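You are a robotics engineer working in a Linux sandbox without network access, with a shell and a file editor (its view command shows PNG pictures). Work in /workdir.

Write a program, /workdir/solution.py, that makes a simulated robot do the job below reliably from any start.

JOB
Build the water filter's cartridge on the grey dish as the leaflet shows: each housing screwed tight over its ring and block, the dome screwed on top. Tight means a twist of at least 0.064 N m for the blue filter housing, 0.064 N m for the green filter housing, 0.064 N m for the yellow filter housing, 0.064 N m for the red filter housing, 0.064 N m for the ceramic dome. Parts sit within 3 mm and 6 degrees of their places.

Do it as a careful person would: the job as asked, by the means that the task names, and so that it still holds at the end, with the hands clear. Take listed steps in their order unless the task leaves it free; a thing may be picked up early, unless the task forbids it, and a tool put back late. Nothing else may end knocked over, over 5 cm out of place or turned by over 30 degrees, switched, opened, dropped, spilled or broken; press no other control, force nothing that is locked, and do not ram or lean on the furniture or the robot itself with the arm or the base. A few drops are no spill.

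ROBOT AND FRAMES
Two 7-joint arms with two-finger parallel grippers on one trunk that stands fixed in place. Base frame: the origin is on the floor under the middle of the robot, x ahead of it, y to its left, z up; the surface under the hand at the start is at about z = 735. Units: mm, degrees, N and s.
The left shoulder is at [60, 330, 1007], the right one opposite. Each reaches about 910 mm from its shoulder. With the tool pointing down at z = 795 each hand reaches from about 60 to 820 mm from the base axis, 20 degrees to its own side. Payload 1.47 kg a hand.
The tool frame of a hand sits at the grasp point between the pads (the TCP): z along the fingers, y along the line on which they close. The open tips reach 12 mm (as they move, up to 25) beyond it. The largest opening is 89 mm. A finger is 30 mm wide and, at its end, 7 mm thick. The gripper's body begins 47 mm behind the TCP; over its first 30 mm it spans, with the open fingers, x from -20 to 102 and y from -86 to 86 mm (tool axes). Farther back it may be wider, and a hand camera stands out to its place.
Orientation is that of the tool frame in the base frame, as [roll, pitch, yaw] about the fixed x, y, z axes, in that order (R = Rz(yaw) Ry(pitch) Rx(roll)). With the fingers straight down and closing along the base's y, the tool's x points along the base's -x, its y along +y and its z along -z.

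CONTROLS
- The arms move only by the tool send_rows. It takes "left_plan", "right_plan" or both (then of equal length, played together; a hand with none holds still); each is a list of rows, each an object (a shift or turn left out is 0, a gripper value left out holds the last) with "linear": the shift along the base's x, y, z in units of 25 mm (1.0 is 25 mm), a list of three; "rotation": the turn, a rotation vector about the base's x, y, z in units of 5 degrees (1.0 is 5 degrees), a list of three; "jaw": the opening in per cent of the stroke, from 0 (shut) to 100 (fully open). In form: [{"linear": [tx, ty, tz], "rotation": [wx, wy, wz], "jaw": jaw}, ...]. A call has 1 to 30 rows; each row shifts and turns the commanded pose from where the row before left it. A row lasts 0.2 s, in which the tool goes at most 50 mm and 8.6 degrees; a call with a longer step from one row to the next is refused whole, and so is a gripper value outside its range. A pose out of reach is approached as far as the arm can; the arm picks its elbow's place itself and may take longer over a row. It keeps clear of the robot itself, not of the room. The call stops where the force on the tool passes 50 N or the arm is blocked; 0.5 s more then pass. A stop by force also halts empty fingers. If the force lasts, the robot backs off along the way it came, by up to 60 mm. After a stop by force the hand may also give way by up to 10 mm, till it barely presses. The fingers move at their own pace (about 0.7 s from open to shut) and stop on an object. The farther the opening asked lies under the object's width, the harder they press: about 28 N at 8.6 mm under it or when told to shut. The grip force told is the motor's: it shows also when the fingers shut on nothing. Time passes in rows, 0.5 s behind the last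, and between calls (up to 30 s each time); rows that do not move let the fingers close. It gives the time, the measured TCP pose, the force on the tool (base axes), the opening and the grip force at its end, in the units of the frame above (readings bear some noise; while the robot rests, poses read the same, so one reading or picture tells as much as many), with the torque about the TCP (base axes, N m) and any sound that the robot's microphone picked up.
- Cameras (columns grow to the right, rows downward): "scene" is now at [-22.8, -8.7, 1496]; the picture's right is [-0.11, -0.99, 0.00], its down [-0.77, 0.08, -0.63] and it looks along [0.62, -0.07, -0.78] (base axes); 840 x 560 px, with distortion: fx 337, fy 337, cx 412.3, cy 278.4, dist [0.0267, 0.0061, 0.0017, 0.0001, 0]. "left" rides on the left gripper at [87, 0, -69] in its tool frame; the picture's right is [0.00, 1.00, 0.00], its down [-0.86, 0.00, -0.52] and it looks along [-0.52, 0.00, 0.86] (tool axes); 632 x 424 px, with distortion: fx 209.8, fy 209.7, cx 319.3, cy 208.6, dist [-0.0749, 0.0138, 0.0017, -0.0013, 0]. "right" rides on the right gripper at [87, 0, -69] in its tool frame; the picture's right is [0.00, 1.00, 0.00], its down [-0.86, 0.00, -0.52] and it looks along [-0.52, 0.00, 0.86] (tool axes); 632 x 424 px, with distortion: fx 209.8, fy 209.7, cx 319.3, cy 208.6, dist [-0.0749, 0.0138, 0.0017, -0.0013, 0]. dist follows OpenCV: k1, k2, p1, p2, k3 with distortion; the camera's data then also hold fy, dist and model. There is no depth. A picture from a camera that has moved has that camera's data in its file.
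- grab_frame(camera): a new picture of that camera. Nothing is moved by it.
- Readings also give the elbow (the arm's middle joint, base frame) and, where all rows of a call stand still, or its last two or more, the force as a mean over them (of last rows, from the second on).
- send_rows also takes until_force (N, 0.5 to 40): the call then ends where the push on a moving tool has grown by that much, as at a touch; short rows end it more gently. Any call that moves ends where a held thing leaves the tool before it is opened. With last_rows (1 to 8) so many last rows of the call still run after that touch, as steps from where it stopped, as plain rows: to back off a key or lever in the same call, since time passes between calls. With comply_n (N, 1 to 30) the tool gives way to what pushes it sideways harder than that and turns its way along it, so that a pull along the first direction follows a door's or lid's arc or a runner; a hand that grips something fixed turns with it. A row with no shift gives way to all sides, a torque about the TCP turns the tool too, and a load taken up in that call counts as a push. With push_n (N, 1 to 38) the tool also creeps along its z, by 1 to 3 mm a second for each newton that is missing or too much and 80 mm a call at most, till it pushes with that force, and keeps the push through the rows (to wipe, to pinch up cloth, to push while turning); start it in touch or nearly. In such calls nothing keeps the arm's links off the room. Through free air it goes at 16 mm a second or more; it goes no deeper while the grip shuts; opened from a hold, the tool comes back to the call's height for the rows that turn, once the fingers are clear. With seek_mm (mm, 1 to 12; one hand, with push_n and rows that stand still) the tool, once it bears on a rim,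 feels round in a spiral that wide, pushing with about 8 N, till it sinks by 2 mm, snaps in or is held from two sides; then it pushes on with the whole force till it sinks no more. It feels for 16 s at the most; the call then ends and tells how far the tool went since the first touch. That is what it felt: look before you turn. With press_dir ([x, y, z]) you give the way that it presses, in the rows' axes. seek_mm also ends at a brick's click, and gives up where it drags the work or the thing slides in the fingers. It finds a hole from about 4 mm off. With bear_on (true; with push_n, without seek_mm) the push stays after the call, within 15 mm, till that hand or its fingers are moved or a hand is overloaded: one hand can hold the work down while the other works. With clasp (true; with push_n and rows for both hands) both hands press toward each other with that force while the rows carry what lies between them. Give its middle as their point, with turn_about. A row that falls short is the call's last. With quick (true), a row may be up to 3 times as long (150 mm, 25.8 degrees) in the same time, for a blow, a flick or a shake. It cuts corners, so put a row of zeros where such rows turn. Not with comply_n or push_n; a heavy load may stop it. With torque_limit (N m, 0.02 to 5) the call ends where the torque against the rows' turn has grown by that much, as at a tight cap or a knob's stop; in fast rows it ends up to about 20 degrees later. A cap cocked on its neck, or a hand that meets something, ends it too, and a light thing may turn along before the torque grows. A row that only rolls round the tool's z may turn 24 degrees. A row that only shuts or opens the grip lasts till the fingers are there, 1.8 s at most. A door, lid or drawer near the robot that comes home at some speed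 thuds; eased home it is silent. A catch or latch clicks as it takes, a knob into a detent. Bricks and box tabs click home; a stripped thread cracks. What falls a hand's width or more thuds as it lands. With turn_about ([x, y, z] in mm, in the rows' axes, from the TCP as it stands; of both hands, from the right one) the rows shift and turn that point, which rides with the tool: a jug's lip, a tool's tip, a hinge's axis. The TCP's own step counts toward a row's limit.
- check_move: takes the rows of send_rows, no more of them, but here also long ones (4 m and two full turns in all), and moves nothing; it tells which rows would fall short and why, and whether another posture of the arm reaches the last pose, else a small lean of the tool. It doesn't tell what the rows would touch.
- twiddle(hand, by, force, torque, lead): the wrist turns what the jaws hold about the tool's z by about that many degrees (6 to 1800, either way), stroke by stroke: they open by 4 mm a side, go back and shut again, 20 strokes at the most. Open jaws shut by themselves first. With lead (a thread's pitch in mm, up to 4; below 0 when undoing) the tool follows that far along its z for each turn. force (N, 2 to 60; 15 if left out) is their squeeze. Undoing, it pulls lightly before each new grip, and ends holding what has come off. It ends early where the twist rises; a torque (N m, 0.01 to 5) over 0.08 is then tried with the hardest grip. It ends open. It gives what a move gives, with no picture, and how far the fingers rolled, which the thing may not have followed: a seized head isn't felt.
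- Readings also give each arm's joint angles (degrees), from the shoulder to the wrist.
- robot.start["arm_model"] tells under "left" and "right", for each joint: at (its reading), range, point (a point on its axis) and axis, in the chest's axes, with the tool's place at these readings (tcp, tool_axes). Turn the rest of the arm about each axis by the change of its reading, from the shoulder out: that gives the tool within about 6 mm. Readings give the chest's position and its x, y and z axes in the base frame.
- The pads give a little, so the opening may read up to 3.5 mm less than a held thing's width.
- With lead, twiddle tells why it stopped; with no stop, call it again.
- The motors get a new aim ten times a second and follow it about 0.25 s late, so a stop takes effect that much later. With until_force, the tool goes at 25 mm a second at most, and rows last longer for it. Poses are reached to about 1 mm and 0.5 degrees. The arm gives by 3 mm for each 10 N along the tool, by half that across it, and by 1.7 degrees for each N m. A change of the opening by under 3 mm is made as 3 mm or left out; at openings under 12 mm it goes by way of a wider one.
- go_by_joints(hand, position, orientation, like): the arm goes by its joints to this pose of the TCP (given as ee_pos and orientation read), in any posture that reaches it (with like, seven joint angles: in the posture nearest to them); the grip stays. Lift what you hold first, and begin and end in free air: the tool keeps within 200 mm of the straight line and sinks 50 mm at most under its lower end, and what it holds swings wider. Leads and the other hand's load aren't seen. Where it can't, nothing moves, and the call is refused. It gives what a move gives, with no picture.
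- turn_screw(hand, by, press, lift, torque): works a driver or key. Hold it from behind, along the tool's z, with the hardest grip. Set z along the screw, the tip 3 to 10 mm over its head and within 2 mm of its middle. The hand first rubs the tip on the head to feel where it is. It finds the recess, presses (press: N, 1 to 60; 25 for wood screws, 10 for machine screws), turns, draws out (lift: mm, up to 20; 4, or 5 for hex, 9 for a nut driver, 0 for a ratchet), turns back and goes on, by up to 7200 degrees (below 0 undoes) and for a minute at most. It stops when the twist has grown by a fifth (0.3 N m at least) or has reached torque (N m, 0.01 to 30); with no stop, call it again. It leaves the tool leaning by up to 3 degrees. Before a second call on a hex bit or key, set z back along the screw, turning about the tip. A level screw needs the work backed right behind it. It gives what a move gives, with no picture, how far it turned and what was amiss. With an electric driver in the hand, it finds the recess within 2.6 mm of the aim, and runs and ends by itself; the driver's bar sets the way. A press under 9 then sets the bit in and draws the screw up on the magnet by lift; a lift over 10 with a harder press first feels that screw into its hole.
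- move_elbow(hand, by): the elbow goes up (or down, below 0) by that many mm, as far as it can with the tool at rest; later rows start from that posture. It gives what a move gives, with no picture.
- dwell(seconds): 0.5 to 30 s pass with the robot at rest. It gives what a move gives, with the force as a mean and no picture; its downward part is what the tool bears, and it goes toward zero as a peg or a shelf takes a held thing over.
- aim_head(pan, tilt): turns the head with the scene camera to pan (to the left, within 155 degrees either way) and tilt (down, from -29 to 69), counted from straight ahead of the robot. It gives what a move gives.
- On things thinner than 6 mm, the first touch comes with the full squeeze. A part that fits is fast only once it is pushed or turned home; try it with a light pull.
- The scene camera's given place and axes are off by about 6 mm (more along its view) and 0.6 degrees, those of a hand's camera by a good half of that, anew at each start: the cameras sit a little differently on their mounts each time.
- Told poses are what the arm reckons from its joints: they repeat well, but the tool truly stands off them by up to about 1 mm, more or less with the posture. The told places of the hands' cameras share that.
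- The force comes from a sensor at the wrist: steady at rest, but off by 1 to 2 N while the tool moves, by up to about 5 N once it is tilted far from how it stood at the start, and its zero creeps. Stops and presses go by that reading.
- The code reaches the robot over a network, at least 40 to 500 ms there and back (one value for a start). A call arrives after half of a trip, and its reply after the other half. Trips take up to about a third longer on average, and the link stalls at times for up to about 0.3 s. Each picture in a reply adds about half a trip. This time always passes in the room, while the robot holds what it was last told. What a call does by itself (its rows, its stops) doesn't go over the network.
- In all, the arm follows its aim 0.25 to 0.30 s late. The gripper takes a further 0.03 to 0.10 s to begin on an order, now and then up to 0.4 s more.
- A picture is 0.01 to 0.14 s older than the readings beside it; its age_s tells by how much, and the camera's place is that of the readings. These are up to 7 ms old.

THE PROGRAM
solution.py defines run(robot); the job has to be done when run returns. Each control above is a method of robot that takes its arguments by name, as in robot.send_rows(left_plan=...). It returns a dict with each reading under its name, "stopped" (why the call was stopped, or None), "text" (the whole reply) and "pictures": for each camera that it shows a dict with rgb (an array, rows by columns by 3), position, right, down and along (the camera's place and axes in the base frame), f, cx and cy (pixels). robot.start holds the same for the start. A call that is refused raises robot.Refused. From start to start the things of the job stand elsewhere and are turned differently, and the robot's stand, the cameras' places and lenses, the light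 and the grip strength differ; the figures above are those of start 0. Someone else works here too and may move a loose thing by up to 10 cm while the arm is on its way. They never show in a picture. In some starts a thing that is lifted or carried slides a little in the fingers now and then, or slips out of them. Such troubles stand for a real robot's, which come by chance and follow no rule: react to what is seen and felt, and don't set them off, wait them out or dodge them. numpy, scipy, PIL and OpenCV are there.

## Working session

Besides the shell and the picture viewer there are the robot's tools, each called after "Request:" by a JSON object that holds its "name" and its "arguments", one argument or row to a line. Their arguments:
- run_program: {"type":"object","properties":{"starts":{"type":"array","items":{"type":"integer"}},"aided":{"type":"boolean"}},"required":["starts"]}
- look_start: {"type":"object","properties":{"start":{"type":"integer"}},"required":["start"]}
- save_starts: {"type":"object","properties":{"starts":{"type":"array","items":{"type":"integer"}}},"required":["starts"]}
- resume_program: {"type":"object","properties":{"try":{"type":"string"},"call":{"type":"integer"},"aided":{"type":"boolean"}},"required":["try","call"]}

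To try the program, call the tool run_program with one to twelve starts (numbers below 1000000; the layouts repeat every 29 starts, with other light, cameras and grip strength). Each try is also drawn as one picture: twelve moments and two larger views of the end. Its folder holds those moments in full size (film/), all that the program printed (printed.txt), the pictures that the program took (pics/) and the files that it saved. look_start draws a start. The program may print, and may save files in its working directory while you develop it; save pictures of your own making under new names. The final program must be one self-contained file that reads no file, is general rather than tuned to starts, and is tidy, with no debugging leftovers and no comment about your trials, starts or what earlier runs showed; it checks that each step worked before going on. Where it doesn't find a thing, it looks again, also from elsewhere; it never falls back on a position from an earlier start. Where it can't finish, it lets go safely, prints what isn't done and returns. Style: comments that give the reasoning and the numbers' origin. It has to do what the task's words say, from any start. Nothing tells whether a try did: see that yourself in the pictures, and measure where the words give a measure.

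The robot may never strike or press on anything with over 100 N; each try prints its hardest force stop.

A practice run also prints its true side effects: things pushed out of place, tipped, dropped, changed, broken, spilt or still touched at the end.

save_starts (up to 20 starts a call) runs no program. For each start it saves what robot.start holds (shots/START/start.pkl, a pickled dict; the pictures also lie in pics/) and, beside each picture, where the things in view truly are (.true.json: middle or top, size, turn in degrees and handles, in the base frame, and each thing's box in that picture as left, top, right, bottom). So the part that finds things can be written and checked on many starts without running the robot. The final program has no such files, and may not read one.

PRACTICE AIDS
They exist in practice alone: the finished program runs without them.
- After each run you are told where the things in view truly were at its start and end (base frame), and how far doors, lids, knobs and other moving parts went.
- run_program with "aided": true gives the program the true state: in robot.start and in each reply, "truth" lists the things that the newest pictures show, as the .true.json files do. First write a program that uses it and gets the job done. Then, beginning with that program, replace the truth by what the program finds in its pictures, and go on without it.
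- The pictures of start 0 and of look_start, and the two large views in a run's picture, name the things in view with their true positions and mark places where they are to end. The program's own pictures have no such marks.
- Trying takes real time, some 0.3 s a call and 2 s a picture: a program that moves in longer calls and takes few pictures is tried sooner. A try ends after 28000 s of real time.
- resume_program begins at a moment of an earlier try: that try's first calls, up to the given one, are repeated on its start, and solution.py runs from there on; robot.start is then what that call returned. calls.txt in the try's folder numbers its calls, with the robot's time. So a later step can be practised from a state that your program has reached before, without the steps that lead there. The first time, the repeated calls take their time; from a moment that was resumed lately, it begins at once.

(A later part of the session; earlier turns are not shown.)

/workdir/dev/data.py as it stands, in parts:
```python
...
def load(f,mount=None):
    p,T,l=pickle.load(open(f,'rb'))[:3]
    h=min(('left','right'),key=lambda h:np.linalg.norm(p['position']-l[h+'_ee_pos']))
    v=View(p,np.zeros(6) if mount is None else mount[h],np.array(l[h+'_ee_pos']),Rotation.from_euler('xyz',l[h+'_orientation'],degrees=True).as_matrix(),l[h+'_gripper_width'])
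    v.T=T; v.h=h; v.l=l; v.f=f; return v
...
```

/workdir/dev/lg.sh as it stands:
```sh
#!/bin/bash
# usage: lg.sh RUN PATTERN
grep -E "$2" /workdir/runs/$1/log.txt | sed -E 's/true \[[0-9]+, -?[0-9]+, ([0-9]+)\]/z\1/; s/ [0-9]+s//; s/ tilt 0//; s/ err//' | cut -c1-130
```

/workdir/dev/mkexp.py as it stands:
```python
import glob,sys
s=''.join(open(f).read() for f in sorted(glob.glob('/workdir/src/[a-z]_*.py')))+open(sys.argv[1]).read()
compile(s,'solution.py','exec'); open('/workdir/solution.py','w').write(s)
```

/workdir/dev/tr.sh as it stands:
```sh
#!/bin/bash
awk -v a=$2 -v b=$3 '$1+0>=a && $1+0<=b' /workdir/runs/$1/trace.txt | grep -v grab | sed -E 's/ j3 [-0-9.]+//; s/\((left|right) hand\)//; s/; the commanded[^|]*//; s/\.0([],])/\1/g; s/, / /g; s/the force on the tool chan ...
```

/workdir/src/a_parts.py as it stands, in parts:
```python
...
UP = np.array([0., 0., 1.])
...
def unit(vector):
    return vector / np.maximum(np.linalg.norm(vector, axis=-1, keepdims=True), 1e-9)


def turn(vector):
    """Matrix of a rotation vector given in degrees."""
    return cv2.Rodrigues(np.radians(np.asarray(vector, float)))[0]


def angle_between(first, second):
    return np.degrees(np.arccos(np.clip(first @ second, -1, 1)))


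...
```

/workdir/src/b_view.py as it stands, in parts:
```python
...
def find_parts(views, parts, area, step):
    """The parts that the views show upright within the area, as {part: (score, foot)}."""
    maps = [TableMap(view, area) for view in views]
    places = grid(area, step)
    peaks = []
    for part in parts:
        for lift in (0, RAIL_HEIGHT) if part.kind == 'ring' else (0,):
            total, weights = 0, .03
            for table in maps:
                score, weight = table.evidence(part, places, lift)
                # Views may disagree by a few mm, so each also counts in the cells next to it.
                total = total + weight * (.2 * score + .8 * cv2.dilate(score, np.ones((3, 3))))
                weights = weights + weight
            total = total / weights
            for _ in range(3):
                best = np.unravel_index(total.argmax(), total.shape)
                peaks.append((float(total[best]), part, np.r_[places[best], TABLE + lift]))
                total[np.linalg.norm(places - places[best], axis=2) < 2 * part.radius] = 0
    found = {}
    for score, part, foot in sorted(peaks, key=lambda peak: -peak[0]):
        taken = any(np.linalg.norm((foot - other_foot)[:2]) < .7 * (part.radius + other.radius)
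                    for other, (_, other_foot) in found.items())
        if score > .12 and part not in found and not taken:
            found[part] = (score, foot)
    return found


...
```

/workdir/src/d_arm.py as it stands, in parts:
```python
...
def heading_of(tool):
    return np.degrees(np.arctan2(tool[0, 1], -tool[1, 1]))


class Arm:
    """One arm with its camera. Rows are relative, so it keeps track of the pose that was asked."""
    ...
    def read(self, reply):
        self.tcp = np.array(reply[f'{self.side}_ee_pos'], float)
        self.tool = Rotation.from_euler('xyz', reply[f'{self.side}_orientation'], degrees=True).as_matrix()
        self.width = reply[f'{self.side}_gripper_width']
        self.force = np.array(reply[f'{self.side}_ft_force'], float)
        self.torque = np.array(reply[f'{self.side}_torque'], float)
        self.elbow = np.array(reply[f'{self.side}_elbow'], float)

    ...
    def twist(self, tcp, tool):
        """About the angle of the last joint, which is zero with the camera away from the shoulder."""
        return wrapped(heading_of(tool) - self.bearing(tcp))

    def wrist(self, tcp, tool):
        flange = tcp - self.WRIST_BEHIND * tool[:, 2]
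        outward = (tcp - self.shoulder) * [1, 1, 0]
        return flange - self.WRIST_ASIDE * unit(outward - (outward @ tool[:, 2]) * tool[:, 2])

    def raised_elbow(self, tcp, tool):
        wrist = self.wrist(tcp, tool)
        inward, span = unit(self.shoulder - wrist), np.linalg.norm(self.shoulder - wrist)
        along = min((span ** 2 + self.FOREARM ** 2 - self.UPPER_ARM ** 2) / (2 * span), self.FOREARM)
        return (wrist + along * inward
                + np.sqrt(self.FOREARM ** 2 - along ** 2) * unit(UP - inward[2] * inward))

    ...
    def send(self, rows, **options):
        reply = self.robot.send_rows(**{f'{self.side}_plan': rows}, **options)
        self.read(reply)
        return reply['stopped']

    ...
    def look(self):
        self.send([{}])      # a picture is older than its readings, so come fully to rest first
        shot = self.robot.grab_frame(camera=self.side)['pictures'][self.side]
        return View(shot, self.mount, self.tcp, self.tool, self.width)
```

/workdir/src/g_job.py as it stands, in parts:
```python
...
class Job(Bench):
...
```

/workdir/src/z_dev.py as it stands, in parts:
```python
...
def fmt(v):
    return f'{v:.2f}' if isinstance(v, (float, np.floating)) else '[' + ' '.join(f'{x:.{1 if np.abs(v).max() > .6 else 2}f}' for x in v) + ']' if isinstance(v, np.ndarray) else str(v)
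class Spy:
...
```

```bash
cd /workdir; dev/lg.sh 025_start13 "." | grep -v seen | head -48; dev/lg.sh 025_start5 "stack|stroke|seek" | head -70
```

```text
30 elbow   [0.7 -1.3 -0.2]
33 cal filter dish z735 [-0.4 0.7 0.0] 0.82 [0.1 0.5 -10.2 0.1 0.2 0.2]
38 elbow   [-35.8 -27.9 -6.8]
50 elbow   [-8.4 -3.3 0.2]
53 cal filter dish z735 [0.47 0.50 0.00] 0.85 [-1.0 0.7 0.4 0.2 -0.1 -0.1]
53 leaflet  z735 [-91.6 21.3 0.0]
53 grip blue ring z749 453.47 right [-60, 33, -1]
56 elbow   [-1.8 1.8 -0.6]
61 close blue ring z749 [0.8 0.3 0.0] 0.80 0.80
67 stack filter dish z735 [0.3 0.9 0.0] 0.72
67 expect blue ring z788 tilt 2 [-0.9 -0.3 0.0]
67 held blue ring z788 tilt 2 [-0.3 0.8 0.1] 0.73 [2.3 0.1]
71 over blue ring z769 tilt 1 [-0.1 1.0 -0.6] [0.6 -0.9 0.0]
72 touch blue ring z763 tilt 1 [0.2 1.1 0.3] [-0.1 -0.2 12.3]
78 elbow   [-0.7 -0.4 0.4]
81 stack filter dish z735 [0.55 0.59 0.00] 0.79
85 top blue ring z751 0.32
90 clasp blue ring z751 -0.50 -0.02
94 clasp blue ring z751 -0.50 0.00
95 grip mineral block z735 13.23 right [30, 0, 0]
97 TROUBLE mineral block z735 the right arm was stopped: stopped in row 4 (right hand): the held thing left the tool; the commande
100 grip mineral block z735 13.23 right [30, 0, 0]
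104 close mineral block z735 [-0.2 1.3 0.0] 0.41 0.55
110 stack filter dish z735 [-0.0 0.7 0.0] 0.69
110 expect mineral block z788 [-0.5 0.6 -0.2]
110 held mineral block z788 [0.4 1.1 -0.2] 0.52 [0.00 0.00]
114 over mineral block z769 [0.4 0.8 -0.1] [0.07 0.01 0.00]
115 touch mineral block z754 [1.2 0.9 -0.3] [0.3 -0.0 2.7]
121 stack filter dish z735 [0.6 0.8 0.0] 0.78
125 top mineral block z751 0.31
125 grip blue housing z735 27.15 left [-30, 12, 0]
130 close blue housing z735 [0.6 0.6 0.0] 0.67 0.64
136 stack filter dish z735 [0.7 -0.2 0.0] 0.70
136 expect blue housing z801 [0.17 -0.16 0.40]
136 held blue housing z801 [0.7 0.3 0.4] 0.57 [0.00 0.00]
138 over blue housing z782 [0.44 0.27 0.00] [0.4 0.8 0.0]
139 touch blue housing z766 [0.11 0.26 0.10] [-0.8 -0.6 9.8]
140 seek blue housing z759 [0.19 -0.12 0.11] [-1.8 0.8 2.8] [0.6 -1.4 0.7]
147 stack filter dish z735 [0.2 0.9 0.0] 0.77
151 top blue housing z759 3.16
156 clasp blue housing z759 -1.10 0.30
160 clasp blue housing z759 -0.80 -0.56
164 clasp blue housing z759 -0.80 0.18
166 stroke blue housing z758 219.79 [-0.01 -0.04 0.01] [-2.5 -0.9 -0.3] -86.00
170 clasp blue housing z758 0.20 -0.09
176 stroke blue housing z756 362.00 [0.01 0.02 0.38] [-0.8 0.1 0.2] -87.00
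181 top blue housing z756 -0.04
181 grip green ring z749 406.40 right [0, 33, 1]
71 stack filter dish z735 [0.7 -0.2 0.0] 0.71
84 stack filter dish z735 [0.8 0.3 0.0] 0.67
113 stack filter dish z735 [1.0 -0.4 0.0] 0.65
124 stack filter dish z735 [1.3 -0.2 0.0] 0.74
143 stack filter dish z735 [-0.15 -0.59 0.00] 0.67
154 stack filter dish z735 [0.40 -0.21 0.00] 0.76
173 stroke blue housing z758 220.01 [-0.07 0.00 -0.01] [0.2 0.0 -6.4] -37.00
184 stroke blue housing z756 364.67 [-0.01 0.02 0.30] [0.10 -0.40 0.00] -37.00
200 stack filter dish z735 [1.3 -0.3 0.0] 0.60
214 stack filter dish z735 [0.6 -0.9 0.0] 0.77
244 stack filter dish z735 [0.26 -0.54 0.00] 0.80
255 stack filter dish z735 [0.5 -0.8 0.0] 0.80
270 stack filter dish z735 [0.21 -0.47 0.00] 0.81
278 stack filter dish z735 [0.32 -0.12 0.00] 0.75
297 stroke green housing z789 220.05 [-0.02 0.06 0.00] [-0.2 0.9 -5.1] -40.00
310 stroke green housing z788 365.08 [-0.09 0.06 0.40] [-1.0 0.0 2.7] -40.00
326 stack filter dish z735 [1.1 -0.4 0.0] 0.73
340 stack filter dish z735 [1.0 -0.2 0.0] 0.74
369 stack filter dish z735 [0.9 -0.3 0.0] 0.79
380 stack filter dish z735 [0.9 -0.3 0.0] 0.79
400 stack filter dish z735 [0.1 -0.7 0.0] 0.75
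411 stack filter dish z735 [0.7 -0.8 0.0] 0.76
430 stroke yellow housing z820 219.90 [0.00 0.16 -0.01] [-3.7 -1.5 -0.2] -41.00
441 stroke yellow housing z819 365.03 [-0.02 0.05 0.46] [0.00 -0.30 0.10] -44.00
457 stack filter dish z735 [1.1 -0.3 0.0] 0.72
468 stack filter dish z735 [0.8 -0.3 0.0] 0.78
497 stack filter dish z735 [0.8 -0.5 0.0] 0.77
508 stack filter dish z735 [0.8 -0.4 0.0] 0.77
523 stack filter dish z735 [0.48 -0.45 0.00] 0.73
534 stack filter dish z735 [0.8 -0.6 0.0] 0.77
553 stroke red housing z851 220.23 [-0.01 0.16 0.05] [1.6 -0.7 -2.9] -47.00
568 stroke red housing z850 371.77 [-0.02 0.09 0.32] [-2.6 -0.8 1.1] -56.00
584 stack filter dish z735 [0.03 -0.51 0.00] 0.67
593 stack filter dish z735 [0.4 -0.9 0.0] 0.77
612 stroke ceramic dome z877 219.77 [-0.18 0.22 0.03] [-1.8 -1.5 0.2] -56.00
623 stroke ceramic dome z876 363.83 [-0.07 0.12 0.37] [0.2 1.7 1.0] -57.00
```

```bash
cd /workdir; dev/tr.sh 025_start13 93 99 260; dev/tr.sh 025_start13 176 187 260; echo; dev/tr.sh 025_start5 545 570 200;  grep "filter dish" runs/025_start5/trace.txt | cut -c1-20,150-330 | head
```

```text
93 1 r 196.2 [498.5 -269.9 772.6] [-180 0.1 52.8] F [0.1 0 -0.2] T 0.01 w 73.6 0.2 
94 1 r 198.0 [498.5 -269.9 772.6] [-180 0.1 52.8] F [0.1 0 -0.2] T 0.01 w 60.5 10.8 
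95 1 r 199.2 [498.5 -269.9 772.6] [-180 0.1 52.8] F [0 0 -0.2] T 0.0 w 73.6 0.1 
96 1 r 201.1 [498.5 -269.9 772.6] [-180 0.1 52.8] F [-0.1 -0.1 0.1] T 0.0 w 60.2 8.4 
97 8 r 202.8 [523.3 -181.6 810.5] [180 0.1 45.2] F [0.1 0.3 -0.3] T -0.01 w 57.0 0.0 stopped in row 4 : the held thing left the tool| blue sealing r [501 -265 761] tilt 15 inhand [-74.8 42.9 49.6]
98 3 r 204.2 [523.2 -181.8 810.4] [180 0 45.2] F [-0.1 0.2 -0.1] T 0.0 w 57.0 0.0 
99 1 r 205.4 [523.2 -181.8 810.5] [180 0 45.2] F [0 0.1 0] T 0.0 w 70.1 0.1 
176 1 r 369.7 [496.1 -268.9 782.5] [-179.8 0.2 -24.2] F [-0.8 0.1 0.2] T 0.38 w 60.2 22.3 
177 1 r 370.9 [496.7 -269.6 782.9] [-179.7 0.2 -24.9] F [0.1 0.1 -0.3] T 0.0 w 72.0 0.0 
178 3 r 372.4 [497.1 -269.7 853.5] [179.9 0 -24.8] F [-0.3 -0.1 -0.6] T -0.01 w 72.0 0.0 
179 1 r 373.8 [497.4 -270.2 853.5] [179.8 0 -24.8] F [-0.1 -0.1 -0.6] T -0.01 w 40.0 0.0 
180 21 r 378.5 [497.4 -269.7 818.2] [179.9 0 -24.8] F [-0.4 0.1 0.1] T 0.0 w 40.0 0.0 stopped in row 20 : touch
181 1 r 379.6 [496.9 -270.3 837.8] [179.9 0 -24.8] F [-0.2 -0.1 -0.5] T -0.01 w 40.0 0.1 
182 1 r 380.9 [497.2 -270.3 837.9] [179.9 0 -24.8] F [-0.1 0.1 -0.5] T -0.01 w 16.0 0.0 
183 9 r 383.6 [735.1 -109.2 847.7] [179.4 -32.7 0.4] F [-1.4 0.1 -0.1] T -0.02 w 16.0 0.1 
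184 1 r 384.8 [734.6 -109.4 831.9] [179.5 -32.8 0.4] F [-1.1 0.6 -0.6] T -0.06 w 16.0 0.1 
185 1 r 385.8 [734.6 -109.2 832] [179.5 -32.8 0.4] F [-1.2 0.7 -0.4] T -0.06 w 16.0 0.0 
187 12 r 389.8 [736 -109 776.8] [179.5 -32.8 0.4] F [-1.2 0.4 -0.2] T -0.04 w 16.0 0.1 

545 12 l 892.5 [346 133.7 878.9] [179.9 0 10.7] F [0.8 0.3 0.1] T 0.0 w 57.2 0.0 
546 1 l 893.3 [345.7 133.5 878.8] [179.9 0 10.5] F [0.7 0.4 0.2] T 0.01 w 57.2 0.1 
547 1 l 894.5 [345.7 133.9 878.9] [179.9 0 10.5] F [0.7 0.5 0.2] T 0.01 w 44.9 16.1 
548 1 l 895.5 [345.7 132.5 878.7] [179.9 0 10.5] F [0.8 0.1 0.3] T 0.02 w 57.2 0.1 
549 9 l 897.9 [345.5 132.9 878.2] [179.9 -0.2 75.4] F [0.7 0.8 0] T 0.03 w 57.2 0.0 
550 1 l 898.7 [345.8 132.7 879.5] [179.9 -0.1 75.5] F [0.8 0.6 0.1] T 0.02 w 57.2 0.0 
551 1 l 900.3 [344.7 133.3 879.4] [-179.9 -0.1 75.4] F [-1.8 0.1 0.3] T 0.02 w 44.9 27.6 
552 30 l 906.9 [344.8 133.7 878] [179.5 0 -44.7] F [-2.5 0 0.2] T 0.02 w 44.9 27.0 
553 25 l 912.5 [345.9 132.7 877.1] [179.8 -0.2 -144.8] F [1.6 -0.7 -2.9] T 0.05 w 44.9 27.4  | filter dish [346 133 749] tilt 0 inhand [-0.7 -0.3 128.1] | blue sealing r [346 133 753] tilt 0 inhand [-
554 1 l 913.5 [346.3 133.4 880.3] [179.8 -0.2 -144.8] F [0.4 0.2 0.5] T 0.01 w 57.2 0.1 
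555 28 l 919.7 [346.4 133.2 880] [180 0 75.4] F [0.6 1 0.4] T 0.02 w 57.2 0.0 
556 1 l 920.5 [346 132.7 880.2] [180 0 75.4] F [0.8 0.6 0.2] T 0.02 w 57.2 0.0 
557 1 l 921.3 [344 134.6 878.1] [180 0 75.5] F [0.3 0.4 0] T 0.02 w 57.2 0.1 
558 1 l 922.9 [345.9 134.5 879.3] [179.7 0.1 75.5] F [4.2 -1.2 0.7] T 0.02 w 44.9 27.6 
559 30 l 931.2 [342.2 132.7 878.2] [179.6 -0.2 -44.6] F [-2 -5 0.1] T 0.02 w 44.9 27.2  | filter dish [341 134 749] tilt 0 inhand [-2.2 -1.0 129.2] | blue sealing r [340 133 754] tilt 0 inhand [-2.2 0
560 25 l 932.7 [341.2 133.9 877.8] [179.8 0.1 -56.7] F [0.4 -0.3 0.2] T -0.05 w 44.9 27.1 stopped in row 4 : the torque grew by the amount asked| filter dish [340 136 749] tilt 0 inhand [-2.2 -0.6 128
561 1 l 933.5 [341.1 133.9 877.7] [179.9 0 -59.2] F [-0.2 0.1 0.3] T 0.1 w 44.9 27.1 
562 1 l 934.3 [341 134 877.7] [179.9 -0.1 -61.8] F [0 -2 0.6] T 0.09 w 44.9 27.2 
563 1 l 935.1 [340.9 134 877.7] [179.8 -0.1 -64.1] F [-0.7 -2.3 0.3] T 0.11 w 44.9 27.5 
564 1 l 935.9 [340.8 134.1 877.7] [179.8 -0.2 -66.7] F [0.2 -2.3 0.4] T 0.12 w 44.9 27.1 
565 1 l 936.7 [340.9 133.9 877.6] [179.8 -0.2 -69.4] F [-2.4 -2 1.3] T 0.12 w 44.9 27.5 
566 1 l 937.5 [340.9 134 877.6] [179.8 -0.2 -71.6] F [-2.3 -2.7 0.8] T 0.14 w 44.9 27.1 
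567 1 l 938.3 [340.8 134.1 877.6] [179.8 -0.1 -74.2] F [-2.8 -3.2 0.5] T 0.14 w 44.9 27.2 
568 1 l 939.1 [340.9 135.3 877.6] [179.8 0 -76.4] F [-2.6 -0.8 1.1] T 0.32 w 44.9 27.5 
569 1 l 940.3 [341.7 135.3 877.5] [179.8 0 -76.9] F [0.1 0.7 0] T 0.01 w 56.8 0.0 
570 3 l 941.5 [345.2 134.2 947.7] [179.8 -0.1 -76.9] F [0.9 0.5 0.3] T 0.01 w 57.2 0.0 
25 send 10 r 43.3 [4 0 inhand [-58.8 51.4 54.8]
436 send 30 l 731.8 0 inhand [1.6 -0.3 96.7] | blue sealing r [344.0, 134.0, 753.0] tilt 0 inhand [1.6 -0.3 92.7] | mineral stone  [345.0, 133.0, 763.0] tilt 0 inhand [3.0 -0.3 82.7] | green sealing  [
553 send 25 l 912.5 lt 0 inhand [-0.7 -0.3 128.1] | blue sealing r [346.0, 133.0, 753.0] tilt 0 inhand [-0.7 -0.2 124.1] | green sealing  [346.0, 133.0, 785.0] tilt 0 inhand [-0.6 -0.1 92.1] | coral sa
559 send 30 l 931.2 lt 0 inhand [-2.2 -1.0 129.2] | blue sealing r [340.0, 133.0, 754.0] tilt 0 inhand [-2.2 0.5 124.2] | mineral stone  [341.0, 133.0, 764.0] tilt 0 inhand [-1.5 -0.2 114.2] | green se
560 send 25 l 932.7  grew by the amount asked; the commanded pose is now the measured one | filter dish [340.0, 136.0, 749.0] tilt 0 inhand [-2.2 -0.6 128.8] | blue sealing r [339.0, 136.0, 753.0] tilt
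```

```bash
cd /workdir; grep -n "passed its limit" runs/025_start13/trace.txt | cut -c1-10; dev/tr.sh 025_start13 196 216 200; cat > dev/x3.py <<'EOF'

def run(robot):
    robot = Spy(robot)
    job = Job(robot)
    arm = job.arm = min(job.arms, key=lambda a: a.tcp[2])
    def show(tag, text=''):
        t = robot.T['filter dish']; print(tag, arm.tcp, round(heading_of(arm.tool)), fmt(arm.tool[:2, 2] * 57.3), 'F', arm.force, 'T', arm.torque[2], t['centre'], t['yaw'], t['tilt'], robot.T['red filter housing']['yaw'], (text or '')[:70])
    arm.look(); show('start')
    for k in range(5):
        s = arm.send([{'rotation': [0, 0, -.8]}] * 11, comply_n=1, torque_limit=.06)
        show(k, s)
EOF
python3 dev/mkexp.py dev/x3.py
```

```text
194:193 se
196 1 r 407.6 [407.4 -359.5 818.3] [-177.5 -34 -96.5] F [-0.8 0.5 -0.6] T 0.06 w 3.5 25.2  | green sealing  [382 -359 793] tilt 2 inhand [-12.2 26.2 21.2]
197 20 r 412.4 [406.4 -360.3 764] [-177.5 -34 -96.5] F [-0.7 0.8 0.5] T 0.04 w 3.5 25.7 stopped in row 20 : touch| green sealing  [381 -359 739] tilt 2 inhand [-12.7 26.3 20.5]
198 1 r 413.7 [407 -360.2 764.6] [-177.5 -34 -96.5] F [0.4 0.4 2.2] T 0.06 w 15.7 0.1  | green sealing  [382 -359 737] tilt 0 inhand [-14.1 26.0 22.7]
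199 2 r 415.1 [406.4 -360.5 818.6] [-177.5 -33.9 -96.5] F [-0.5 0.5 0.1] T 0.02 w 16.0 0.1 
200 1 r 416.2 [406.6 -360.5 818.5] [-177.5 -34 -96.5] F [-0.6 0.6 0] T 0.04 w 16.0 0.1 
201 7 r 418.5 [399.1 -341.2 848.1] [-179.9 -33.1 -49.9] F [-1 0.6 -0.2] T 0.02 w 16.0 0.1 
202 2 r 419.7 [398.3 -341.2 898.6] [-179.8 -33 -50] F [-1.2 0.9 0] T 0.0 w 16.0 0.0 
203 go_b 0 r 421.8 [398.4 -341.2 898] [-180 -32.8 -49.8] F [-1 0.5 -0.1] T 0.02 w 16.0 0.0 
204 2 r 423.1 [398.7 -341.3 818] [179.8 -32.9 -49.9] F [-1.6 0.6 -0.1] T 0.05 w 16.0 0.2 
205 1 r 424.1 [398.7 -341.1 818.1] [179.9 -32.8 -49.9] F [-1.3 0.5 0.2] T 0.04 w 16.0 0.0 
207 12 r 428.3 [399.8 -341.5 764.3] [179.9 -32.9 -49.9] F [-1.4 0.5 0.8] T 0.03 w 16.0 0.1 stopped in row 12 : touch
208 1 r 429.8 [399.8 -341.6 764.4] [179.9 -32.9 -49.8] F [-1.2 0.4 0.6] T 0.05 w 3.2 25.2  | green sealing  [380 -358 738] tilt 1 inhand [-14.6 25.7 22.1]
209 2 r 431.9 [400.3 -341.2 819.4] [179.9 -32.8 -49.9] F [-1.2 0.5 -0.2] T 0.03 w 3.2 25.2  | green sealing  [380 -357 792] tilt 1 inhand [-15.7 25.7 22.5]
210 9 r 434.6 [491.8 -243.6 851] [179.9 -33.1 8] F [-0.9 0.8 1.1] T -0.06 w 3.2 24.7  | green sealing  [495 -269 824] tilt 2 inhand [-15.1 25.6 22.5]
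211 1 r 436.4 [490.2 -243.2 848.6] [179.8 -33 8] F [-1 0.5 -0.2] T -0.05 w 3.2 25.3  | green sealing  [493 -269 821] tilt 2 inhand [-15.7 25.9 22.8]
212 1 r 437.5 [490.1 -243.2 848.6] [179.8 -33 8] F [-0.9 0.4 -0.5] T -0.04 w 3.2 25.0 
214 2 r 439.6 [494.2 -242.6 829.6] [178.9 -32.1 8.4] F [0 0.5 -0.4] T -0.05 w 3.2 25.8  | green sealing  [497 -268 802] tilt 1 inhand [-15.5 25.1 23.4]
215 1 r 440.6 [492.8 -242.2 829.2] [178.9 -32.1 8.6] F [-1.2 0.5 -0.7] T -0.05 w 3.2 24.8  | green sealing  [495 -268 802] tilt 2 inhand [-15.9 25.4 22.6]
216 1 r 441.7 [494.2 -243.6 829.3] [178.9 -32.1 8.5] F [-1 0.6 -0.4] T -0.06 w 3.2 24.9  | green sealing  [497 -270 802] tilt 2 inhand [-15.5 26.1 23]
```

Request:
{"name": "resume_program", "arguments": {
  "try": "runs/025_start5",
  "call": 558,
  "aided": true
}}

```text
start 5: the program ran to its end; ended at 934 s after 7 calls; force stops 0; side effects: fc housing3 is still touched; picture: runs/026_start5/film.png
truly, at the start (base frame, mm): filter dish middle [415.0, 168.0, 749.0], turned -32.0 degrees; blue sealing ring middle [702.0, -191.0, 751.0], turned -88.0 degrees; mineral stone block middle [565.0, -256.0, 747.0], turned -59.0 degrees; green sealing ring middle [696.0, -16.0, 751.0], turned -88.0 degrees; coral sand block middle [512.0, 1.0, 747.0], turned -152.0 degrees; yellow sealing ring middle [704.0, -276.0, 751.0], turned -88.0 degrees; carbon block middle [766.0, -405.0, 747.0], turned -46.0 degrees; red sealing ring middle [699.0, -101.0, 751.0], turned -88.0 degrees; resin block middle [377.0, -183.0, 747.0], turned -36.0 degrees; blue filter housing middle [430.0, 356.0, 754.0], turned -80.0 degrees; green filter housing middle [648.0, 208.0, 754.0], turned -167.0 degrees; yellow filter housing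 middle [809.0, 298.0, 754.0], turned 172.0 degrees; red filter housing middle [694.0, 320.0, 754.0], turned 108.0 degrees; ceramic dome middle [557.0, 143.0, 756.0], turned -87.0 degrees; wooden drainer middle [700.0, -146.0, 742.0], turned -88.0 degrees
truly, at the end (base frame, mm): filter dish middle [346.0, 133.0, 749.0], turned -47.0 degrees; blue sealing ring middle [345.0, 133.0, 753.0], turned -103.0 degrees; mineral stone block middle [346.0, 132.0, 763.0], turned -26.0 degrees; green sealing ring middle [346.0, 134.0, 785.0], turned -171.0 degrees; coral sand block middle [346.0, 134.0, 795.0], turned -157.0 degrees; yellow sealing ring middle [346.0, 134.0, 816.0], turned -27.0 degrees; carbon block middle [346.0, 134.0, 826.0], turned 16.0 degrees; red sealing ring middle [346.0, 134.0, 847.0], turned -107.0 degrees; resin block middle [346.0, 134.0, 857.0], turned -1.0 degrees; blue filter housing middle [346.0, 133.0, 775.0], turned -131.0 degrees; green filter housing middle [346.0, 133.0, 806.0], turned 158.0 degrees; yellow filter housing middle [346.0, 133.0, 838.0], turned 141.0 degrees; red filter housing middle [346.0, 133.0, 869.0], turned 83.0 degrees; ceramic dome middle [557.0, 143.0, 756.0], turned -87.0 degrees
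start [345.9 134.2 879.2] 76 [0.27 -0.17] F [ 4.9 -1.3  0.0] T 0.03 [346.0, 133.0, 749.0] -47.0 0 -147.0 
0 [347.6 133.5 878.5] 31 [0.10 -0.17] F [ 1.1 -0.4 -2.4] T 0.03 [346.0, 133.0, 749.0] -47.0 0 169.0 
1 [347.7 132.3 878.2] -12 [-0.06 -0.29] F [ 0.5 -0.7  0.1] T 0.01 [346.0, 133.0, 749.0] -47.0 0 125.0 
2 [347.7 131.2 877.8] -49 [-0.43 -0.11] F [-0.5  0.8  0.3] T -0.04 [346.0, 133.0, 749.0] -47.0 0 88.0 stopped in row 11 (left hand): the torque grew by the amount asked; th
3 [347.5 131.2 877.8] -52 [-0.30 -0.10] F [-0.3  0.5  0.0] T -0.05 [346.0, 133.0, 749.0] -47.0 0 86.0 stopped in row 3 (left hand): the torque grew by the amount asked; the
4 [347.4 131.2 877.7] -54 [-0.30 -0.09] F [0.2 0.5 0.5] T -0.06 [346.0, 133.0, 749.0] -47.0 0 83.0 stopped in row 3 (left hand): the torque grew by the amount asked; the
```

```bash
cd /workdir; dev/tr.sh 025_start13 187 195 250; grep -E "^(183|187|190|191|192|193|194) " runs/025_start13/trace.txt | grep -o "j3 [-0-9.]*"; python3 - <<'EOF'
import pickle
for n in (186,192):
    p,T,l=pickle.load(open(f'/workdir/runs/025_start13/p{n:04d}.pkl','rb'))
    print(l['right_elbow'], l['right_joint angles'], l['right_ee_pos'])
EOF
python3 - <<'EOF'
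s=open('/workdir/dev/x3.py').read()
s=s.replace("comply_n=1, torque","comply_n=1, push_n=4, turn_about=[0,0,-20], press_dir=[0,0,-1], torque")
s+='''    for k in range(10):
        s = arm.send([{'rotation': [0, 0, -.5]}], comply_n=1, push_n=4, turn_about=[0,0,-20], press_dir=[0,0,-1])
        show(k, s)
        if arm.torque[2] > .16: break
'''
open('/workdir/dev/x3.py','w').write(s.replace('range(5)','range(3)'))
EOF
python3 dev/mkexp.py dev/x3.py
```

```text
187 12 r 389.8 [736 -109 776.8] [179.5 -32.8 0.4] F [-1.2 0.4 -0.2] T -0.04 w 16.0 0.1 
188 1 r 391.0 [735.9 -109.1 777] [179.5 -32.8 0.4] F [-1.2 0.4 -0.2] T -0.03 w 3.5 25.6  | green sealing  [737 -135 753] tilt 2 inhand [-12.2 25.7 20.9]
189 2 r 392.4 [736.3 -109 832.3] [179.6 -33.1 0.4] F [-0.9 0.6 -0.3] T -0.06 w 3.5 26.1  | green sealing  [738 -134 808] tilt 2 inhand [-12.0 24.9 21.4]
190 8 r 395.1 [491.6 -244.9 847.1] [179.5 -32.7 8.5] F [-0.9 0.4 -0.4] T -0.03 w 3.5 25.0  | green sealing  [497 -270 823] tilt 2 inhand [-11.6 25.4 21.4]
191 1 r 396.2 [492.1 -244.8 847.5] [179.4 -32.7 8.5] F [-1.3 0.4 -0.4] T -0.05 w 3.5 25.0 
193 2 r 400.2 [483.3 -248.8 822.5] [179.9 -29.6 8.4] F [-2.3 0.4 5.6] T -0.02 w 3.5 25.8 stopped in row 2 : the force on the tool passed its limit at 50 N (the readings are from after the stop)| green sealing  [487 -274 798] tilt 3 inhand [-12.1 25.4
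194 3 r 401.6 [483.4 -248.8 822.5] [179.9 -29.6 8.4] F [-1.9 0.4 4.8] T -0.03 w 3.5 25.5 
195 14 r 406.6 [406.4 -360 848.8] [-177.5 -34 -96.4] F [-0.6 0.4 -0.2] T 0.03 w 3.5 25.7  | green sealing  [381 -359 823] tilt 2 inhand [-12.9 26.3 21.3]
j3 -3.0
j3 -7.7
j3 -58.6
j3 -58.5
j3 -58.5
j3 3.8
j3 3.8
[273.1, -248.9, 1199.1] [21.7, 39.7, -4.1, 95.4, -30.2, 16.0, 46.0] [734.6, -109.2, 832.0]
[117.1, -324.0, 1299.1] [56.8, 1.7, -58.5, 145.9, -96.5, -6.2, 88.7] [492.1, -244.8, 847.5]
```

Request:
{"name": "resume_program", "arguments": {
  "try": "runs/025_start5",
  "call": 558,
  "aided": true
}}

```text
start 5: the program ran to its end; ended at 938 s after 12 calls; force stops 0; side effects: fc housing3 is still touched; picture: runs/027_start5/film.png
truly, at the start (base frame, mm): filter dish middle [415.0, 168.0, 749.0], turned -32.0 degrees; blue sealing ring middle [702.0, -191.0, 751.0], turned -88.0 degrees; mineral stone block middle [565.0, -256.0, 747.0], turned -59.0 degrees; green sealing ring middle [696.0, -16.0, 751.0], turned -88.0 degrees; coral sand block middle [512.0, 1.0, 747.0], turned -152.0 degrees; yellow sealing ring middle [704.0, -276.0, 751.0], turned -88.0 degrees; carbon block middle [766.0, -405.0, 747.0], turned -46.0 degrees; red sealing ring middle [699.0, -101.0, 751.0], turned -88.0 degrees; resin block middle [377.0, -183.0, 747.0], turned -36.0 degrees; blue filter housing middle [430.0, 356.0, 754.0], turned -80.0 degrees; green filter housing middle [648.0, 208.0, 754.0], turned -167.0 degrees; yellow filter housing middle [809.0, 298.0, 754.0], turned 172.0 degrees; red filter housing middle [694.0, 320.0, 754.0], turned 108.0 degrees; ceramic dome middle [557.0, 143.0, 756.0], turned -87.0 degrees; wooden drainer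 middle [700.0, -146.0, 742.0], turned -88.0 degrees
truly, at the end (base frame, mm): filter dish middle [346.0, 133.0, 749.0], turned -47.0 degrees; blue sealing ring middle [345.0, 133.0, 753.0], turned -103.0 degrees; mineral stone block middle [346.0, 132.0, 763.0], turned -26.0 degrees; green sealing ring middle [346.0, 134.0, 785.0], turned -171.0 degrees; coral sand block middle [346.0, 134.0, 795.0], turned -157.0 degrees; yellow sealing ring middle [346.0, 134.0, 816.0], turned -27.0 degrees; carbon block middle [346.0, 134.0, 826.0], turned 16.0 degrees; red sealing ring middle [346.0, 134.0, 847.0], turned -108.0 degrees; resin block middle [346.0, 134.0, 857.0], turned -1.0 degrees; blue filter housing middle [346.0, 133.0, 775.0], turned -131.0 degrees; green filter housing middle [346.0, 133.0, 806.0], turned 157.0 degrees; yellow filter housing middle [346.0, 133.0, 838.0], turned 140.0 degrees; red filter housing middle [346.0, 133.0, 869.0], turned 70.0 degrees; ceramic dome middle [557.0, 143.0, 756.0], turned -87.0 degrees
start [345.9 134.2 879.2] 76 [0.27 -0.17] F [ 4.9 -1.3  0.0] T 0.03 [346.0, 133.0, 749.0] -47.0 0 -147.0 
0 [347.5 133.3 878.4] 32 [0.14 -0.03] F [2.0 0.8 3.3] T 0.03 [346.0, 133.0, 749.0] -47.0 0 170.0 
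1 [347.7 132.1 878.1] -12 [-0.02 -0.10] F [ 1.1 -1.8  3.3] T 0.03 [346.0, 133.0, 749.0] -47.0 0 125.0 
2 [347.2 131.3 877.7] -53 [0.02 -0.36] F [1.2 0.1 0.9] T -0.07 [346.0, 133.0, 749.0] -47.0 0 85.0 stopped in row 11 (left hand): the torque grew by the amount asked; th
0 [347.3 131.3 877.7] -55 [-0.05 -0.28] F [-0.2  0.2  3.2] T 0.09 [346.0, 133.0, 749.0] -47.0 0 83.0 
1 [347.3 131.2 877.6] -57 [-0.14 -0.33] F [-0.9  0.3  5.4] T 0.1 [346.0, 133.0, 749.0] -47.0 0 80.0 
2 [347.3 131.1 877.6] -60 [-0.16 -0.32] F [0.2 0.3 3.3] T 0.12 [346.0, 133.0, 749.0] -47.0 0 78.0 
3 [347.2 131.1 877.6] -62 [-0.08 -0.27] F [0.1 0.6 3.3] T 0.13 [346.0, 133.0, 749.0] -47.0 0 76.0 
4 [347.1 131.0 877.6] -65 [-0.14 -0.18] F [-0.7  1.2  5.3] T 0.14 [346.0, 133.0, 749.0] -47.0 0 73.0 
5 [347.1 131.0 877.6] -67 [-0.20 -0.30] F [-0.4  0.7  3.0] T 0.13 [346.0, 133.0, 749.0] -47.0 0 71.0 
6 [347.1 130.9 877.6] -69 [-0.21 -0.29] F [-0.6 -0.4  3.1] T 0.37 [346.0, 133.0, 749.0] -47.0 0 70.0
```

```bash
cd /workdir; cat > dev/k1.py <<'EOF'
exec(open('/workdir/dev/data.py').read())
class R: start=pickle.load(open('/workdir/shots/0/start.pkl','rb'))
A={s:Arm(R,s) for s in ('left','right')}
rows=[]
for f in sorted(glob.glob('/workdir/runs/025_*/p*.pkl')+glob.glob('/workdir/runs/019_*/p*.pkl')):
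    p,T,l=pickle.load(open(f,'rb'))[:3]
    h=min(('left','right'),key=lambda h:np.linalg.norm(p['position']-l[h+'_ee_pos'])); a=A[h]; a.read(l)
    e=a.raised_elbow(a.tcp,a.tool); w=a.wrist(a.tcp,a.tool)
    side=unit(np.cross(UP,w-a.shoulder)); out=np.cross(side,UP)
    j2=np.degrees(np.arctan2((e-a.shoulder)@out,(e-a.shoulder)[2]))
    j6=[angle_between(turn(s*12.7*side)@unit(w-e),a.tool[:,2]) for s in (1,-1)]
    J=l[h+'_joint angles']; rows.append([J[1],j2,J[5],*j6,J[2],J[4],np.linalg.norm((a.tcp-a.shoulder)[:2]),a.tcp[2],angle_between(a.tool[:,2],-UP),a.twist(a.tcp,a.tool)])
rows=np.array(rows); np.set_printoptions(precision=0)
o=np.argsort(np.hypot(rows[:,0],rows[:,2]))
print(rows[o[:60:3]]); print(rows[o[60::60]])
EOF
python3 dev/k1.py
```

```text
[[  1.   8.  -5.  11.  15. -41. -98. 439. 849.  33.  -4.]
 [  6.  17.   2.   2.  27.  -8.  -4. 472. 821.  24.   3.]
 [  6.  15.   9.   9.  34.  36.  -6. 572. 940.  35.  -2.]
 [ 10.  19.   7.   6.  31.  22. -22. 571. 908.  33.  -2.]
 [ 14.  22.   3.   2.  25.  21. -44. 567. 878.  34.  -3.]
 [-14.   1.   8.   4.  22.  64.  75. 439. 878.  33.   3.]
 [ 16.  23.   8.   3.  27.  32. -51. 569. 877.  33.  -2.]
 [ 17.  27.  -4.   5.  21.  -6. -23. 568. 847.  34.  -3.]
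 [ -8.   5. -16.  14.  12. -60.  49. 386. 820.  30.  -0.]
 [ 19.  29.  -3.   3.  22.  -1.  12. 559. 820.  30.   0.]
 [ 19.  28.   7.   5.  30.  18. -39. 607. 879.  33.  -2.]
 [ 21.  27.   5.   4.  22.  26. -67. 572. 848.  33.  -3.]
 [ 21.  31.  -8.   9.  17. -10. -23. 564. 816.  33.  -3.]
 [ 22.  30.   7.   3.  29.  23. -42. 618. 877.  34.  -2.]
 [ 14.  21.  20.  18.  44.  38. -22. 566. 893.  25.   0.]
 [ 20.  27.  14.  11.  37.  32. -33. 622. 910.  32.  -2.]
 [ 20.  25.  15.   9.  35.  40. -44. 611. 908.  33.  -2.]
 [ 25.  35.   2.   1.  26.  -7.  24. 603. 820.  30.  -0.]
 [ 26.  33.   5.   1.  25. -23.  50. 611. 847.  33.  -3.]
 [ 26.  36.   2.   1.  27.   4. -15. 610. 819.  30.  -0.]]
[[ -6.   5.  26.  26.  52.  13.   5. 530. 984.  28.  -2.]
 [  6.  16.  36.  34.  58.  31. -27. 582. 984.  28.  24.]
 [ -0.  10.  43.  43.  69.  13.  -0. 419. 858.   0. 144.]
 [ 24.  32.  49.  48.  74.  28. -14. 538. 843.   0.   0.]
 [ 51.  62.  38.  39.  61.   5.  30. 743. 820.  30. -42.]
 [ 60.  69.  41.  49.  65.  25.  31. 758. 821.  45. -54.]]
```

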